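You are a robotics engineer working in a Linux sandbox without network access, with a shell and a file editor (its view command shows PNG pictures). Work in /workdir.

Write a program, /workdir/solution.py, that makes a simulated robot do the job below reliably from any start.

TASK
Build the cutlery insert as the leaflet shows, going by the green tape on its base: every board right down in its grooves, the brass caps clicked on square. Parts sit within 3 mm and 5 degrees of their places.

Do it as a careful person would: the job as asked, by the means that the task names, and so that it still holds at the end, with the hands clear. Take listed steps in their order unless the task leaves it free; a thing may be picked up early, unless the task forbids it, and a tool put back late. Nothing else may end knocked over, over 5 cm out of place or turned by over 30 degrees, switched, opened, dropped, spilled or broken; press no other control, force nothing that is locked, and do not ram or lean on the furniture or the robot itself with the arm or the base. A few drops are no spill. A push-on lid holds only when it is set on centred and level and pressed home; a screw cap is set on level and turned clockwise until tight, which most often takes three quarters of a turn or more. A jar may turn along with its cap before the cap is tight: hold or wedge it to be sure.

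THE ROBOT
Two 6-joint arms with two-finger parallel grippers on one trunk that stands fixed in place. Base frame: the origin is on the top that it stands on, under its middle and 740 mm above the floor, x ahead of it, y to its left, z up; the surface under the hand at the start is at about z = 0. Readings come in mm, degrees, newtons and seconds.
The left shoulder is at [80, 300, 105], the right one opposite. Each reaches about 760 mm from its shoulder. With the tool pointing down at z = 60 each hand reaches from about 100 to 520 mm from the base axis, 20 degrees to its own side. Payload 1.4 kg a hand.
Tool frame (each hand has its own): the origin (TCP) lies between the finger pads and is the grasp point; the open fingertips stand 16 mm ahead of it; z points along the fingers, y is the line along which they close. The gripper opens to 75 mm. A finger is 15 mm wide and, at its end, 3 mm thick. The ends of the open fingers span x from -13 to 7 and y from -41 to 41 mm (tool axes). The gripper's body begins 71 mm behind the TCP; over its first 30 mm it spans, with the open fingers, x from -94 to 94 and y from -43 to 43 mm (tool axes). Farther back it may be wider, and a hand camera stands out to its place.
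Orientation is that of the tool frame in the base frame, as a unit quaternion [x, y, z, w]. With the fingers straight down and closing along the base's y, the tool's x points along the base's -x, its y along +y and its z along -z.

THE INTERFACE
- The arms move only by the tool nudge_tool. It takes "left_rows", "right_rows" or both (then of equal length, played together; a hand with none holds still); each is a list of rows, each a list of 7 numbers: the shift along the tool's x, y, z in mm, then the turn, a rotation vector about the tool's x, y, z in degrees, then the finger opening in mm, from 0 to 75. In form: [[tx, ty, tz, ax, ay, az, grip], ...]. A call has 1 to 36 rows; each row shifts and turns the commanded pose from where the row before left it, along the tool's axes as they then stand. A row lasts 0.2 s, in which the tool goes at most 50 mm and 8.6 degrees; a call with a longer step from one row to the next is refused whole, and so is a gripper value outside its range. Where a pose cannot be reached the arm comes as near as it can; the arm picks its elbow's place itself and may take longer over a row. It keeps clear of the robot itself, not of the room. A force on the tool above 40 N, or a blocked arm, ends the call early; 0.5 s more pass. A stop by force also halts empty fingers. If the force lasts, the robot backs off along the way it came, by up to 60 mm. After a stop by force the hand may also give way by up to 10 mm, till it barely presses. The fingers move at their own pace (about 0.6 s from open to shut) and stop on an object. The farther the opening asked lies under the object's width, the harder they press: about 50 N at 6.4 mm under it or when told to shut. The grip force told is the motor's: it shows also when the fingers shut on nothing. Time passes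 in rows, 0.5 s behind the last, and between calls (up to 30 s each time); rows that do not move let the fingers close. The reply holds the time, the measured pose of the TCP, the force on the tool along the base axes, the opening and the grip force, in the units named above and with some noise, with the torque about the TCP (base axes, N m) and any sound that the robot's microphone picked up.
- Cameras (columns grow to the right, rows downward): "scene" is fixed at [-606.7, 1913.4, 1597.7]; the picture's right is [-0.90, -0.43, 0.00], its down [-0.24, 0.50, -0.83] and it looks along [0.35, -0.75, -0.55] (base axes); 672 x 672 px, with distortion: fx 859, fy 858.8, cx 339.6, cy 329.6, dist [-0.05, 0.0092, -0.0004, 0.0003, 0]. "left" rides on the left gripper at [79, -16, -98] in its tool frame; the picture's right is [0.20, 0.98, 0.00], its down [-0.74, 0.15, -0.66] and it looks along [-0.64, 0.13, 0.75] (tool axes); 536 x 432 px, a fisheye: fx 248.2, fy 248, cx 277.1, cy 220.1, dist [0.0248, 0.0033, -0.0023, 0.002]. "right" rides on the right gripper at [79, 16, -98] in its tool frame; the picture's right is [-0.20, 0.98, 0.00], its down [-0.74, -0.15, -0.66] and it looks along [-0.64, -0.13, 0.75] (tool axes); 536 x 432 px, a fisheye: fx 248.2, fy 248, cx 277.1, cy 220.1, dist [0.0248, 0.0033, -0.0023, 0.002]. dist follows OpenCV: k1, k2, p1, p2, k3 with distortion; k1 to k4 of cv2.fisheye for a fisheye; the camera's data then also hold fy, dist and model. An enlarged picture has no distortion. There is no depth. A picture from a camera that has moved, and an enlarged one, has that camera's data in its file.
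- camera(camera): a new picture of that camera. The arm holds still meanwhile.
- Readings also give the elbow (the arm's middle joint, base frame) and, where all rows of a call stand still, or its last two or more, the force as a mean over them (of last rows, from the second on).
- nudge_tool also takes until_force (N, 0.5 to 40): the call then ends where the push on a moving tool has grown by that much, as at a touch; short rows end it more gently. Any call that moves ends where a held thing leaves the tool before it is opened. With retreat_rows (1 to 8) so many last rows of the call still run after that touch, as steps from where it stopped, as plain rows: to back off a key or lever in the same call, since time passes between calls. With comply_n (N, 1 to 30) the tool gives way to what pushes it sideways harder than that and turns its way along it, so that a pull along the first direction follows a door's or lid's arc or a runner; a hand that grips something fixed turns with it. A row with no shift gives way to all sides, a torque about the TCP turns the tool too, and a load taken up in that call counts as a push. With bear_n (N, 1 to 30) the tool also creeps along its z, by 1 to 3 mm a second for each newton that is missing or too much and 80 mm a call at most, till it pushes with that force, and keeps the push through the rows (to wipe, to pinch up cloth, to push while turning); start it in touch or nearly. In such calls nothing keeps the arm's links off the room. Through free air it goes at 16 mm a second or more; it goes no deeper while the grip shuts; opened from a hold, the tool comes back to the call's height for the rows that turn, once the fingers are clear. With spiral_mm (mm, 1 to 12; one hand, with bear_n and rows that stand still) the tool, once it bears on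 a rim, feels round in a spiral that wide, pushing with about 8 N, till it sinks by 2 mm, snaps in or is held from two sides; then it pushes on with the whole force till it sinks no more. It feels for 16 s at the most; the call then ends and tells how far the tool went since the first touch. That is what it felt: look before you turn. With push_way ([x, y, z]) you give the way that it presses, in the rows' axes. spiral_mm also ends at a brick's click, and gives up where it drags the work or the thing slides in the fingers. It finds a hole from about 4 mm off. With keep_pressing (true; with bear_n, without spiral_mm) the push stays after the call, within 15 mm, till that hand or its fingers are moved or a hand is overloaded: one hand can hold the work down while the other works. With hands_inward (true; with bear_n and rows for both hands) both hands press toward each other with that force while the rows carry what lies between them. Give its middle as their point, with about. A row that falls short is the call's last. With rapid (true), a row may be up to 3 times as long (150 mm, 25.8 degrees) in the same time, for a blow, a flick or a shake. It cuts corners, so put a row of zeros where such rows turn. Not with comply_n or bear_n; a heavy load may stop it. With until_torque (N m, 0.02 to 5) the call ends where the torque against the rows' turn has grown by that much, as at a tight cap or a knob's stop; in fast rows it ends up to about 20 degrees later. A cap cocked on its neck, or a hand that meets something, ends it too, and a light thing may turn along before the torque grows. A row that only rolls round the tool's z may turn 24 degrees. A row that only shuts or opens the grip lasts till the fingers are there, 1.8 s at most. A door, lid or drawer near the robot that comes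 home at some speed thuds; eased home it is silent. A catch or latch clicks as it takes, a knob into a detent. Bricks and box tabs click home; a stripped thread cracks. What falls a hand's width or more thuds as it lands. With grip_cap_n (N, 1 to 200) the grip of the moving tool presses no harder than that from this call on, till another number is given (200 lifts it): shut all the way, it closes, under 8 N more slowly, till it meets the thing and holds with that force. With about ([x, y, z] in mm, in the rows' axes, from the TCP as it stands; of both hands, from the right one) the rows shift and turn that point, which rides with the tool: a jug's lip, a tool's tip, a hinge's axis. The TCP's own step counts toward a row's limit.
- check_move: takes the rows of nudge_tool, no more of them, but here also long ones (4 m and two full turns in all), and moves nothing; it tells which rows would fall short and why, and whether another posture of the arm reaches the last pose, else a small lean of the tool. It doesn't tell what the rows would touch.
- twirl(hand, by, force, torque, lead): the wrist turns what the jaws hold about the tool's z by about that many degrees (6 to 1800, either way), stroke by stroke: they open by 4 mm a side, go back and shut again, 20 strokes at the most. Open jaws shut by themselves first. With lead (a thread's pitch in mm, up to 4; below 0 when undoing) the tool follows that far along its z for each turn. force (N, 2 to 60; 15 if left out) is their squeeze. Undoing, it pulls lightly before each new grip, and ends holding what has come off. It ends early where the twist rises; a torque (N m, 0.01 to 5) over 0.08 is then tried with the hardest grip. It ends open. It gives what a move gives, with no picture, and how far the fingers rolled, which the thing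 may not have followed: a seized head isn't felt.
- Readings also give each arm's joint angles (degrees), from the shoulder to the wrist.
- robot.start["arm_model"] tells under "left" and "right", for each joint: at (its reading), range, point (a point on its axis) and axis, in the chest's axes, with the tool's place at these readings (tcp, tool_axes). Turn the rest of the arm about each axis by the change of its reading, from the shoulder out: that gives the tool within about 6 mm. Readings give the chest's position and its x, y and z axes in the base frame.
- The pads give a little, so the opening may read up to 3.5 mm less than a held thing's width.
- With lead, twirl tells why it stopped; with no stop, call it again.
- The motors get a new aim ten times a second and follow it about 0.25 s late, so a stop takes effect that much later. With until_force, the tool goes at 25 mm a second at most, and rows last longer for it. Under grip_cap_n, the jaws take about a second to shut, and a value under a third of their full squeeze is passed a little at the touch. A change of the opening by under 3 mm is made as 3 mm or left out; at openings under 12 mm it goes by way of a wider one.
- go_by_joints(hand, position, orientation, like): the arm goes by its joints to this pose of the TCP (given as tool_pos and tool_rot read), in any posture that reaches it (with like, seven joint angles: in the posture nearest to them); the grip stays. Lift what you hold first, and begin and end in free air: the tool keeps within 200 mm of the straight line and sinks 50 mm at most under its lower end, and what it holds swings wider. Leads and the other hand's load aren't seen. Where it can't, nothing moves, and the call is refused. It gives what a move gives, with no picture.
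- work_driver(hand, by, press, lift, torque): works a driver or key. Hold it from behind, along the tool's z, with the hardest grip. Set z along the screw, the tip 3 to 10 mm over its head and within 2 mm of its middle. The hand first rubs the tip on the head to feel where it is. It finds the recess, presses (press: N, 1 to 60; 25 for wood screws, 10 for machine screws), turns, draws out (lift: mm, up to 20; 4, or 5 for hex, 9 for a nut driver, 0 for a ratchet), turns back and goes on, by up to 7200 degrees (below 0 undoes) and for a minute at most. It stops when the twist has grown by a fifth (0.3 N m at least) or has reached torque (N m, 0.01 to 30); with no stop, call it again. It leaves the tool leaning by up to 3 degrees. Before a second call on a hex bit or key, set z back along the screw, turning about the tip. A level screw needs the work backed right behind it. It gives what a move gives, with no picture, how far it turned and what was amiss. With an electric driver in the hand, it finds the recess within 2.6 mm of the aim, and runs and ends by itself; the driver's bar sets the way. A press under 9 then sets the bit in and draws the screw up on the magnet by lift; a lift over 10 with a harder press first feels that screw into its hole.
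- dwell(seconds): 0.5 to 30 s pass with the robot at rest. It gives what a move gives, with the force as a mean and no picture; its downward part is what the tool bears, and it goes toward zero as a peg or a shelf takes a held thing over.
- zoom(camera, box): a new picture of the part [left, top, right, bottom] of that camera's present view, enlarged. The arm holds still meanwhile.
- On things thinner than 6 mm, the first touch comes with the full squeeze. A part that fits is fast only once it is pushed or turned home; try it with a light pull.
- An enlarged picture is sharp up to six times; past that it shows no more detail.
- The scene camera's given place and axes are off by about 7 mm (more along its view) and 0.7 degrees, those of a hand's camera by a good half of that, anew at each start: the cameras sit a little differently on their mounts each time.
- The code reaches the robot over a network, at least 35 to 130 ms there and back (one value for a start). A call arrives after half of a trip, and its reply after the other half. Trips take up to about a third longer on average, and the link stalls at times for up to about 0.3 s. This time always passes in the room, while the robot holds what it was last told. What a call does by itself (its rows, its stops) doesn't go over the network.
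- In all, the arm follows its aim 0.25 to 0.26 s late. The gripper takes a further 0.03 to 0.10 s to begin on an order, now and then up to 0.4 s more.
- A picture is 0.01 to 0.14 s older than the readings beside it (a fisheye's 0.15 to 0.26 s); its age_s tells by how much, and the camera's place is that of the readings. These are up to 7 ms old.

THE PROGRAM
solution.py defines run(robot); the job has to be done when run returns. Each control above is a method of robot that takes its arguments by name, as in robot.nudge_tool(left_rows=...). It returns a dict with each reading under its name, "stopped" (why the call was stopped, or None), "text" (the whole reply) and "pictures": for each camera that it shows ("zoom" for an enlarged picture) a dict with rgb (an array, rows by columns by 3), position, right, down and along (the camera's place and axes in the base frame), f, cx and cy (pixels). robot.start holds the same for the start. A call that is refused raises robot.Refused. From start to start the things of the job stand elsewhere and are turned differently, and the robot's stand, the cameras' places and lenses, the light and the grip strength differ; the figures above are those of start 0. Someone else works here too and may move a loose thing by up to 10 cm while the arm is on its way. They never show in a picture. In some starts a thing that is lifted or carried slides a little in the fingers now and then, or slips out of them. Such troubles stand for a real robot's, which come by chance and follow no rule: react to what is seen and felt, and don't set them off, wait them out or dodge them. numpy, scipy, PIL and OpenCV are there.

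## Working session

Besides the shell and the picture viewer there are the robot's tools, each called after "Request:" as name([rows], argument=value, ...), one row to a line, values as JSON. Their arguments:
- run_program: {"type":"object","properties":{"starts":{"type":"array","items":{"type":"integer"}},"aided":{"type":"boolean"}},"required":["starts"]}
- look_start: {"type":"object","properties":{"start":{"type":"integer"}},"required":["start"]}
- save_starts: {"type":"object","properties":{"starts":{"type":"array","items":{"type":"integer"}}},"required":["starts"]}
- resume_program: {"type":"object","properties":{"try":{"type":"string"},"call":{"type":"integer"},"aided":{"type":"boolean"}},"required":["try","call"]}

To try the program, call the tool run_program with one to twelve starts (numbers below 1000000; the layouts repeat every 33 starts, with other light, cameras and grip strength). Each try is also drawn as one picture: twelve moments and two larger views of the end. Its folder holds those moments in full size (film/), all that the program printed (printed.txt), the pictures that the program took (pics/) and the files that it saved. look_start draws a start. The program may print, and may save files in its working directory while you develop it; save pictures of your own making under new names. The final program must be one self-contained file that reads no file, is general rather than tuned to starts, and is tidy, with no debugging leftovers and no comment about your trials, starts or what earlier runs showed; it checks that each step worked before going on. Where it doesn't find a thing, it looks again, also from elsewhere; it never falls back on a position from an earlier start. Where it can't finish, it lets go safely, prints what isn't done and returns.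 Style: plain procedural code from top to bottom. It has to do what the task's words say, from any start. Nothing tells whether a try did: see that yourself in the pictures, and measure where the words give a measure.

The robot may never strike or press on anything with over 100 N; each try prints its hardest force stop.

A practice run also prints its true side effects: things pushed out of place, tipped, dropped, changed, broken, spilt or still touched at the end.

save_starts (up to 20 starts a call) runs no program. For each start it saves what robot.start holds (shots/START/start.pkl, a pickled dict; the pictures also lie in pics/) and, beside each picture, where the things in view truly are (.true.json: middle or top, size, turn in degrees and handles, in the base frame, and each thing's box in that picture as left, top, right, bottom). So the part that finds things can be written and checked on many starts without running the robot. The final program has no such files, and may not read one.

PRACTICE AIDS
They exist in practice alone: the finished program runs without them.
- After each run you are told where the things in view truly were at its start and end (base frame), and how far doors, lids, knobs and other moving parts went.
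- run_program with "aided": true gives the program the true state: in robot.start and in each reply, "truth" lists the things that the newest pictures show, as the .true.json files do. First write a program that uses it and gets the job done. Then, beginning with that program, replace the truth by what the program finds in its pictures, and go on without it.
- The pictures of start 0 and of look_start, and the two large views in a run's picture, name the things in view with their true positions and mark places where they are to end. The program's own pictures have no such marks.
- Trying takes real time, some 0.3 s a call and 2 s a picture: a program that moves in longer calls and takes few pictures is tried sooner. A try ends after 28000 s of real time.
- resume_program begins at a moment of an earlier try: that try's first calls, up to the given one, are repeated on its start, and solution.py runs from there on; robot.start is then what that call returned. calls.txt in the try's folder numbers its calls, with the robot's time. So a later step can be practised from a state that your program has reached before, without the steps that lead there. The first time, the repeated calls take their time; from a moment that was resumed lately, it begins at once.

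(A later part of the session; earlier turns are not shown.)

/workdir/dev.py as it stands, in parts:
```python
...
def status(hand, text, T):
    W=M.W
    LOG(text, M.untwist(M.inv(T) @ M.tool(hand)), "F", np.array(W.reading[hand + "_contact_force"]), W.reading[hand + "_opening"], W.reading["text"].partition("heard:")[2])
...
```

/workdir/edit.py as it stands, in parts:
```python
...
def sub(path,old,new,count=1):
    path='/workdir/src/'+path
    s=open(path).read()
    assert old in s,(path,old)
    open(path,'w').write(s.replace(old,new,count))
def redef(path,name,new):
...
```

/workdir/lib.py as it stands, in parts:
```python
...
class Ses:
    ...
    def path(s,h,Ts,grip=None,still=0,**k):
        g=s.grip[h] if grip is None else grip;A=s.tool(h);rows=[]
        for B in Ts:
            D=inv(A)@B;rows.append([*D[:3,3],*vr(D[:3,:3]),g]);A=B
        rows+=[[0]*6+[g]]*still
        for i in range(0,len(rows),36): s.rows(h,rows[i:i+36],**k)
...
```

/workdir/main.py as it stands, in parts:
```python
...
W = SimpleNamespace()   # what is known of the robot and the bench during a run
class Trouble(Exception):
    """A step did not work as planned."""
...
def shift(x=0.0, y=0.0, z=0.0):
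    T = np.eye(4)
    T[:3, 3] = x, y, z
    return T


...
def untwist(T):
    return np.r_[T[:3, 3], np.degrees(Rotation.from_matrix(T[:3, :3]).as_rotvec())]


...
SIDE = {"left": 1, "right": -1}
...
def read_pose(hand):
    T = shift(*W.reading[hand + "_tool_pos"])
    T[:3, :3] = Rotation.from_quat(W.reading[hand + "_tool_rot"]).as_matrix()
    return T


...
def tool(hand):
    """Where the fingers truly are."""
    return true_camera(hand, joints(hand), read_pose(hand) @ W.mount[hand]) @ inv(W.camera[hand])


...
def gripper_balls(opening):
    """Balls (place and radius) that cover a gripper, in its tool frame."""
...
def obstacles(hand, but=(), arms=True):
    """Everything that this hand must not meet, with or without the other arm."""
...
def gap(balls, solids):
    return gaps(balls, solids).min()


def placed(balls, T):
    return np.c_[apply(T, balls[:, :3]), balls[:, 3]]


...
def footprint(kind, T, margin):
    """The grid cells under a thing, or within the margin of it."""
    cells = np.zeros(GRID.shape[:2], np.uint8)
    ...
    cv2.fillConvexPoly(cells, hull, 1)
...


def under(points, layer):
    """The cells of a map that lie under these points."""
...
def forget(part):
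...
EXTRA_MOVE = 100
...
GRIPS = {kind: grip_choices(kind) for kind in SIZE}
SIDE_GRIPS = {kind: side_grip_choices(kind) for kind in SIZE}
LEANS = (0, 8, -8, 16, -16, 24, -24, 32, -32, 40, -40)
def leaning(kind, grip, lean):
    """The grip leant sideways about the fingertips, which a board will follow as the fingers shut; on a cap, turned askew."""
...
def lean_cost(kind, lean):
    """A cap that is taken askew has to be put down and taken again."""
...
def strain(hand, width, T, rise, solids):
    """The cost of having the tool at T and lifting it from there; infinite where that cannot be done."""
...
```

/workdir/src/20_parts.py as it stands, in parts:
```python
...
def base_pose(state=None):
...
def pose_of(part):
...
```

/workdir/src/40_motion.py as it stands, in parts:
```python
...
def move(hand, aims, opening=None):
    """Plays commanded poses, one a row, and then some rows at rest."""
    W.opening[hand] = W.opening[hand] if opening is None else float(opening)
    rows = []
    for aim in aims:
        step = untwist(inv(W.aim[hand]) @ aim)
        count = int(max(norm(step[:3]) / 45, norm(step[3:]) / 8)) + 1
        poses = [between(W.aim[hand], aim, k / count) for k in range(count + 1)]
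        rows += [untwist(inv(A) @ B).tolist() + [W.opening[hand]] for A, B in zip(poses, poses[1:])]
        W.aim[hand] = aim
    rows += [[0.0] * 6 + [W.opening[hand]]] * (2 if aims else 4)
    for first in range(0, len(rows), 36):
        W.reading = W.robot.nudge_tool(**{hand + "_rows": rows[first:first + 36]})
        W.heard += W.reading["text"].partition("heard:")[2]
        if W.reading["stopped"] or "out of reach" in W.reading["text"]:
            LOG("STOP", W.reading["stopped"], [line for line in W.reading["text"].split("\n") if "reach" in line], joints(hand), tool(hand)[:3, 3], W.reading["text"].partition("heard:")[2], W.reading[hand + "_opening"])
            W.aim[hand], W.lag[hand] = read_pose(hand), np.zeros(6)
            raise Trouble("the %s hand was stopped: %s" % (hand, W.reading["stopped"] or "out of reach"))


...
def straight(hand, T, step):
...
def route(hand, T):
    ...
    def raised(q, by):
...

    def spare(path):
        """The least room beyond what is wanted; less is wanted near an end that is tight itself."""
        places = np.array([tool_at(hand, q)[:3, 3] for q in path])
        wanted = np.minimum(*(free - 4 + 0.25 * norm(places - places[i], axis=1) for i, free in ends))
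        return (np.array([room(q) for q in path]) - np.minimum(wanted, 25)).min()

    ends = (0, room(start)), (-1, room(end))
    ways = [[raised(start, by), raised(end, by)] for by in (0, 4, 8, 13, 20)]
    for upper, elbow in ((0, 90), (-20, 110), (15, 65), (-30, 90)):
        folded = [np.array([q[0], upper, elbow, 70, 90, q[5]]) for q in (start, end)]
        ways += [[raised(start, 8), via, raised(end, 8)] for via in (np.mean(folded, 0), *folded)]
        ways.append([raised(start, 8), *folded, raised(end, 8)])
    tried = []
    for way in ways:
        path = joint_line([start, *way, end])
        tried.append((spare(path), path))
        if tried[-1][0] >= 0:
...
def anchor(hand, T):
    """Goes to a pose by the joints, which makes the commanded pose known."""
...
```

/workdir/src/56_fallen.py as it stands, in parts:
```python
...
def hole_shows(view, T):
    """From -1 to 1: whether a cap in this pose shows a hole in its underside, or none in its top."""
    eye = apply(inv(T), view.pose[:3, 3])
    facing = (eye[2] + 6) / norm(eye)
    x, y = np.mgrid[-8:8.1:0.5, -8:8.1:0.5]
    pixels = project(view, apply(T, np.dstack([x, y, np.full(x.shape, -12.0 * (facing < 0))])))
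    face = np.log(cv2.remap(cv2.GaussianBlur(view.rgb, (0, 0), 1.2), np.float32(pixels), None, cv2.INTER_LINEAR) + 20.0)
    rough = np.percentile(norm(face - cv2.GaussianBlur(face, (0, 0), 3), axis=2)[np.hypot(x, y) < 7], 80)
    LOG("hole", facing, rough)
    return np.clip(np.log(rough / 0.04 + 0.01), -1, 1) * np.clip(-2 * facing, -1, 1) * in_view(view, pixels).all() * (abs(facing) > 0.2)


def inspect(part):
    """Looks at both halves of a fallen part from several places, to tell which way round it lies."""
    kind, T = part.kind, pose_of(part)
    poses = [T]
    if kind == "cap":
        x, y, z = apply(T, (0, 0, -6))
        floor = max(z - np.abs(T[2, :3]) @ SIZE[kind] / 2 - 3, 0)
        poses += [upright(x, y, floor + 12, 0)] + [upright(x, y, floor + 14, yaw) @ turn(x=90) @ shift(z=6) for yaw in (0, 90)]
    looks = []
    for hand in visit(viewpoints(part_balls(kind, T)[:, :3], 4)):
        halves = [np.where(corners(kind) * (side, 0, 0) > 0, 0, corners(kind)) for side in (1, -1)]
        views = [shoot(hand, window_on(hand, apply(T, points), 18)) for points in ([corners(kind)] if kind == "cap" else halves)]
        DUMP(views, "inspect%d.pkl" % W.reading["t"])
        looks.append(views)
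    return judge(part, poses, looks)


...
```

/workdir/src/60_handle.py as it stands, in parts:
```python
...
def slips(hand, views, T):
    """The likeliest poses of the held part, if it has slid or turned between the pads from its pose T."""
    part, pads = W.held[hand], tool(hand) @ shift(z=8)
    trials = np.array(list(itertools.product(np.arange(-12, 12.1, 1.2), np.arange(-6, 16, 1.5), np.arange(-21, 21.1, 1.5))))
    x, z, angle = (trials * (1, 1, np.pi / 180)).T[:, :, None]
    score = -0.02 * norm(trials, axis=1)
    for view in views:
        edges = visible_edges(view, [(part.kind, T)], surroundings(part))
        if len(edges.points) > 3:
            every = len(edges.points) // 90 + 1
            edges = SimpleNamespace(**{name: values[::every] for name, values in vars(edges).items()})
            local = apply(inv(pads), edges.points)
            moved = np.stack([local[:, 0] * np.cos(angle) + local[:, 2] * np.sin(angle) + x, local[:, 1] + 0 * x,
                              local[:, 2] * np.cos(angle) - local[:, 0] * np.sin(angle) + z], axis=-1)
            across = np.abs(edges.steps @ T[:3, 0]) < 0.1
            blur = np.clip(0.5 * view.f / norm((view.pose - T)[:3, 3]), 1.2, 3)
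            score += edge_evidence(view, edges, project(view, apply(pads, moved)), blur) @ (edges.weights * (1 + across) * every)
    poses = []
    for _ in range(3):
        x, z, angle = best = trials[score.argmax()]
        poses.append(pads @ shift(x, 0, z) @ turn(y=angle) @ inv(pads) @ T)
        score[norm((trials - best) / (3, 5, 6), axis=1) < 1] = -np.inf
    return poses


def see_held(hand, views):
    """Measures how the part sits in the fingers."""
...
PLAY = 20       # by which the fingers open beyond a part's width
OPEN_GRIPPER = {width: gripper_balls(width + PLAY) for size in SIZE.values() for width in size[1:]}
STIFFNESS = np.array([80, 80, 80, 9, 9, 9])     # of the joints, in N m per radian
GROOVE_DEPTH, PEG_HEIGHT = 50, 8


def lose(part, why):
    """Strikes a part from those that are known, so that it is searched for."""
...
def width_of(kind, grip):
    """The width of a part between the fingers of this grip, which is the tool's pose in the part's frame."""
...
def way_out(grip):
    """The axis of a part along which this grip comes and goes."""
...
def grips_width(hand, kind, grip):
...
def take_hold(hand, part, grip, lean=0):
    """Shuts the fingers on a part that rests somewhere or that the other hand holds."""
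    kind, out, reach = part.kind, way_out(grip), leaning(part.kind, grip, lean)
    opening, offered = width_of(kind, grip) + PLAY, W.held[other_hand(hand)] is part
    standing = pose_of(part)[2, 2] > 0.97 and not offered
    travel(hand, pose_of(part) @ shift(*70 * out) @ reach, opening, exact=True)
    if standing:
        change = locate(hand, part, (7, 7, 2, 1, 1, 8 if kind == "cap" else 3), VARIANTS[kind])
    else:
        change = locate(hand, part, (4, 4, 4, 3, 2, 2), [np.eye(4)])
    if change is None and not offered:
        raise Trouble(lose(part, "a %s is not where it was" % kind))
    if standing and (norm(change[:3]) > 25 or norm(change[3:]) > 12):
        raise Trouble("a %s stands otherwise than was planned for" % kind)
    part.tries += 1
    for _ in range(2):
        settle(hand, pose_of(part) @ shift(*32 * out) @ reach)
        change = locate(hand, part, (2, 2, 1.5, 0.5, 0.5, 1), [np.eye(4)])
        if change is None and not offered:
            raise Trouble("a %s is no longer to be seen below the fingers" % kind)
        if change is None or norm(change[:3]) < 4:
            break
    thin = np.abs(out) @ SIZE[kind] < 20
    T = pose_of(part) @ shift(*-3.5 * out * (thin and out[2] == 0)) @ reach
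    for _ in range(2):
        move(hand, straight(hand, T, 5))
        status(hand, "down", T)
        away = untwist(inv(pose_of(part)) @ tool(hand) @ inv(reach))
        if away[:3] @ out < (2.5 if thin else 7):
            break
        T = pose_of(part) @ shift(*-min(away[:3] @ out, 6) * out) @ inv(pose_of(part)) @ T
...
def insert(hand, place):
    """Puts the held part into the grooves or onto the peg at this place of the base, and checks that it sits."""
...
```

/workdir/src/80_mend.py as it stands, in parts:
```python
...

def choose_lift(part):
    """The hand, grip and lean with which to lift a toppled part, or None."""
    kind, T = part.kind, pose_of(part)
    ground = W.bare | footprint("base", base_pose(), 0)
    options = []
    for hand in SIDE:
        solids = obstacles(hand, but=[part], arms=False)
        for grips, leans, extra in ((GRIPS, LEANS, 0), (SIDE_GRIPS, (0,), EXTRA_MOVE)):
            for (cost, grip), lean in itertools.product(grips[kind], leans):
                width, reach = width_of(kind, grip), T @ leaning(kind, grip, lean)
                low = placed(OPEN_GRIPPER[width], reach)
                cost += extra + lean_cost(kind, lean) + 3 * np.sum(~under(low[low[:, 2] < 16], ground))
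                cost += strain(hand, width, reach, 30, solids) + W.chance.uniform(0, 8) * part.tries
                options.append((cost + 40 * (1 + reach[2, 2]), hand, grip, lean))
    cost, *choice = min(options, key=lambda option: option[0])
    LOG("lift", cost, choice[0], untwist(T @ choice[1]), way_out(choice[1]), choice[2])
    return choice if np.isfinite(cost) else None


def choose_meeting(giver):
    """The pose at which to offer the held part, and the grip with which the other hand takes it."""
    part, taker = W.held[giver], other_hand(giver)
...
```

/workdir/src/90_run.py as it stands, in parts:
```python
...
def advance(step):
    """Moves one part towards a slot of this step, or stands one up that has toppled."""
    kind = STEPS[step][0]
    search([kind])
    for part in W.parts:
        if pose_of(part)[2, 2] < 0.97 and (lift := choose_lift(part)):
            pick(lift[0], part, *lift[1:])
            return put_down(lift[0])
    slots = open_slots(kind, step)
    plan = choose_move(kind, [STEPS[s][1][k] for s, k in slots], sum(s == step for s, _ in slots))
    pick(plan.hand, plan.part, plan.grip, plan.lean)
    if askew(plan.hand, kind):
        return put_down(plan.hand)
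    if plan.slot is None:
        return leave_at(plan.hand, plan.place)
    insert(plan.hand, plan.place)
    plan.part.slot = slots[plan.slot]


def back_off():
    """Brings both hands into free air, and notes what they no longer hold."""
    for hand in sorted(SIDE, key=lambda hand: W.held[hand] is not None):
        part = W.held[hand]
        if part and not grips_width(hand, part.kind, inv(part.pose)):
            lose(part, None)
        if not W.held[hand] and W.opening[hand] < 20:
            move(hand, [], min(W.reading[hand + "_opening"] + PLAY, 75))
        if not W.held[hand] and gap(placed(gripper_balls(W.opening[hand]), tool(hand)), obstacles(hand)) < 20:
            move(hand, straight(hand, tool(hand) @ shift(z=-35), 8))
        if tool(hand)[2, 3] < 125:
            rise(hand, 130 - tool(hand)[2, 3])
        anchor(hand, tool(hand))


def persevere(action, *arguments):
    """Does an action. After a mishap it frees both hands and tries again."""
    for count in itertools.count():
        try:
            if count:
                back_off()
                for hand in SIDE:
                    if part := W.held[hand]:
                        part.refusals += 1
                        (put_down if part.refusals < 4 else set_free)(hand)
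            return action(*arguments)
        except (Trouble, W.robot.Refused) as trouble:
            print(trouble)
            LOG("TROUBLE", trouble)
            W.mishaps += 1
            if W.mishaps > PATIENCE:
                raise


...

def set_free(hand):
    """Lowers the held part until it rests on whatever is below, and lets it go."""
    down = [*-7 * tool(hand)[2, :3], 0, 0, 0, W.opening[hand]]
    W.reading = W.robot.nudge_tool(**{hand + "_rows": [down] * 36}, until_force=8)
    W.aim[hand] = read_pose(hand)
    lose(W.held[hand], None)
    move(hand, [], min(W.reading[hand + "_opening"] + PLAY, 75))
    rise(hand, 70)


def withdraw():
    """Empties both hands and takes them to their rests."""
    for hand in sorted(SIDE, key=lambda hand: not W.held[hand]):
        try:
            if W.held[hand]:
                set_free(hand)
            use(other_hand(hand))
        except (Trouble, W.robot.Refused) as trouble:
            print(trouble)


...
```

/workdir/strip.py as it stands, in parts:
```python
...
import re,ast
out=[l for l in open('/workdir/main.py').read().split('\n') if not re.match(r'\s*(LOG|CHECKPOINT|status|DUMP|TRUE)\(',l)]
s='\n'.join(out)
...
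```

```bash
cd /workdir; grep -h "inspect" runs/02[34]_start*/log.txt | cut -c1-120 | sed 's/  */ /g'; cat > /tmp/e1.py <<'EOF'
import sys; sys.path.insert(0,'/workdir')
from edit import *
sub('56_fallen.py','rough / 0.04','rough / 0.08')
sub('58_look.py','''                    inspect(part)
''','''                    if inspect(part) < 0.25:
                        forget(part)
                        break
''')
sub('40_motion.py','''    ways = [[raised(start, by), raised(end, by)] for by in (0, 4, 8, 13, 20)]
''','''    if ends[1][1] < -4:
        raise Trouble("there is no room for the %s hand where it is to go" % hand)
    ways = [[raised(start, by), raised(end, by)] for by in (0, 4, 8, 13, 20)]
''')
redef('80_mend.py','choose_lift','''
def choose_lift(part):
    """The hand, grip and lean with which to lift a toppled part, or None."""
    kind, T = part.kind, pose_of(part)
    ground = W.bare | footprint("base", base_pose(), 0)
    options = []
    for hand in SIDE:
        solids = obstacles(hand, but=[part], arms=False)
        for grips, leans, extra in ((GRIPS, LEANS, 0), (SIDE_GRIPS, (0,), EXTRA_MOVE)):
            for (cost, grip), lean in itertools.product(grips[kind], leans):
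                width, reach = width_of(kind, grip), leaning(kind, grip, lean)
                cost += extra + lean_cost(kind, lean) + strain(hand, width, T @ reach, 30, solids)
                if np.isfinite(cost):
                    cost += sum(strain(hand, width, T @ shift(*by * way_out(grip)) @ reach, 0, solids) for by in HOVERS) / 4
                    low = placed(OPEN_GRIPPER[width], T @ reach)
                    cost += 3 * np.sum(~under(low[low[:, 2] < 16], ground)) + 40 * (1 + (T @ reach)[2, 2])
                    options.append((cost + W.chance.uniform(0, 8) * part.tries, hand, grip, lean))
    cost, *choice = min(options, key=lambda option: option[0], default=[np.inf])
    LOG("lift", cost, *([choice[0], untwist(T @ choice[1]), way_out(choice[1]), choice[2]] if choice else []))
    return choice if np.isfinite(cost) else None
''')
sub('60_handle.py','''GROOVE_DEPTH, PEG_HEIGHT = 50, 8
''','''GROOVE_DEPTH, PEG_HEIGHT = 50, 8
HOVERS = 70, 32     # heights above a grip from which the part is looked at
''')
sub('60_handle.py','shift(*70 * out)','shift(*HOVERS[0] * out)')
sub('60_handle.py','shift(*32 * out)','shift(*HOVERS[1] * out)')
sub('60_handle.py','''    for _ in range(2):
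        move(hand, straight(hand, T, 5))
        status(hand, "down", T)
        away = untwist(inv(pose_of(part)) @ tool(hand) @ inv(reach))
        if away[:3] @ out < (2.5 if thin else 7):
            break
        T = pose_of(part) @ shift(*-min(away[:3] @ out, 6) * out) @ inv(pose_of(part)) @ T
''','''    for _ in range(3):
        move(hand, straight(hand, T, 5))
        status(hand, "down", T)
        away = untwist(inv(pose_of(part)) @ tool(hand) @ inv(reach))
        if away[:3] @ out < (2.5 if thin else 7):
            break
        T = pose_of(part) @ shift(*-min(away[:3] @ out, 5) * out) @ inv(pose_of(part)) @ T
''')
redef('90_run.py','back_off','''
def retreat(hand, T):
    """Goes straight to T, or by the joints where one of them is at its end."""
    try:
        move(hand, straight(hand, T, 8))
    except Trouble as trouble:
        if "out of reach" not in str(trouble):
            raise
        anchor(hand, T)


def back_off():
    """Brings both hands into free air, and notes what they no longer hold."""
    for hand in sorted(SIDE, key=lambda hand: W.held[hand] is not None):
        part = W.held[hand]
        if part and not grips_width(hand, part.kind, inv(part.pose)):
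            lose(part, None)
        if not W.held[hand] and W.opening[hand] < 20:
            move(hand, [], min(W.reading[hand + "_opening"] + PLAY, 75))
        if not W.held[hand] and gap(placed(gripper_balls(W.opening[hand]), tool(hand)), obstacles(hand)) < 20:
            retreat(hand, tool(hand) @ shift(z=-35))
        if tool(hand)[2, 3] < 125:
            retreat(hand, shift(z=130 - tool(hand)[2, 3]) @ tool(hand))
        anchor(hand, tool(hand))
''')
redef('90_run.py','set_free','''
def set_free(hand):
    """Lowers what the hand holds until it rests on whatever is below, and lets it go."""
    if W.held[hand]:
        down = [*-7 * tool(hand)[2, :3], 0, 0, 0, W.opening[hand]]
        W.reading = W.robot.nudge_tool(**{hand + "_rows": [down] * 36}, until_force=8)
        W.aim[hand] = read_pose(hand)
        lose(W.held[hand], None)
        move(hand, [], min(W.reading[hand + "_opening"] + PLAY, 75))
        retreat(hand, shift(z=70) @ tool(hand))
''')
redef('90_run.py','withdraw','''
def withdraw():
    """Empties both hands and takes them to their rests."""
    for action, *arguments in [(back_off,), *itertools.product((set_free, use), SIDE)]:
        try:
            action(*arguments)
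        except (Trouble, W.robot.Refused) as trouble:
            print(trouble)
''')
sub('40_motion.py','''"the %s hand was stopped: %s" % (hand, W.reading["stopped"] or "out of reach")''','''W.reading["stopped"] or "the %s hand's aim is out of reach" % hand''')
EOF
python /tmp/e1.py; sh build.sh; python strip.py; grep -n "Trouble(W.reading" src/40_motion.py
```

```text
1060 inspect [1.4 0.58] [(1.0), (0.62)] [(0.8), (-0.15)]
1064 inspect [2.71 1.22] [(0.97), (0.59)] [(0.71), (0.2)]
1072 inspect [4.12 2.13] [(1.0), (0.87)] [(0.83), (0.09)]
386 inspect [0.88 0.59 0.43 0.46] [(0.67), (0.45), (0.4), (0.44)] [(0.64), (0.64), (0.16), (0.11)]
394 inspect [1.58 0.97 0.68 0.97] [(0.63), (0.34), (0.29), (0.58)] [(0.22), (0.23), (-0.27), (-0.24)]
402 inspect [2.55 1.29 0.84 1.44] [(0.72), (0.24), (0.19), (0.53)] [(0.68), (0.69), (-0.26), (-0.26)]
653 inspect [1.24 0.62 0.32 0.76] [(0.92), (0.46), (0.36), (0.81)] [(0.69), (0.69), (-0.18), (-0.14)]
656 inspect [2.37 1.28 0.6 1.36] [(0.89), (0.52), (0.38), (0.79)] [(0.55), (0.54), (-0.53), (-0.48)]
678 inspect [3.4 1.71 0.84 1.88] [(0.82), (0.34), (0.25), (0.59)] [(0.5), (0.51), (-0.1), (-0.25)]
1040 inspect [0.41 0.61] [(0.5), (0.53)] [(-0.36), (0.29)]
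1062 inspect [0.74 1.16] [(0.38), (0.45)] [(-0.24), (0.42)]
1070 inspect [1.14 1.81] [(0.49), (0.55)] [(-0.39), (0.38)]
1478 inspect [0.55 0.38] [(0.5), (0.35)] [(0.21), (0.16)]
1484 inspect [1.33 1.13] [(0.66), (0.64)] [(0.37), (0.36)]
1489 inspect [2.36 1.57] [(0.76), (0.41)] [(0.72), (0.13)]
2108 lines, longest 141
unused ['MISTAKEN', 'edge_points', 'grip_choices', 'part_boxes', 'run', 'side_grip_choices']
27:            raise Trouble(W.reading["stopped"] or "the %s hand's aim is out of reach" % hand)
```

```bash
cd /workdir && ls && cat sol_full.py && wc -l src/*.py && nproc
```

```text
__pycache__
bench.py
build.sh
dev.py
edit.py
final.py
lg.sh
lib.py
main.py
mont.py
pics
runs
shots
sol_full.py
solution.py
src
src_017
src_021
src_024
src_027
start0
strip.py
vis.py
import sys; sys.path.insert(0,'/workdir')
import main, dev
main.PATIENCE=4
dev.SAVE[0]=False
_b=main.build
def build():
    dev.SAVE[0]=True; _b()
main.build=build
def run(robot):
    main.run(dev.Counted(robot))
   150 src/10_head.py
   134 src/20_parts.py
   248 src/30_vision.py
    97 src/35_space.py
   179 src/40_motion.py
   129 src/50_calibrate.py
   248 src/55_find.py
   166 src/56_fallen.py
   103 src/58_look.py
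   337 src/60_handle.py
   151 src/70_plan.py
    87 src/80_mend.py
   115 src/90_run.py
  2144 total
2
```

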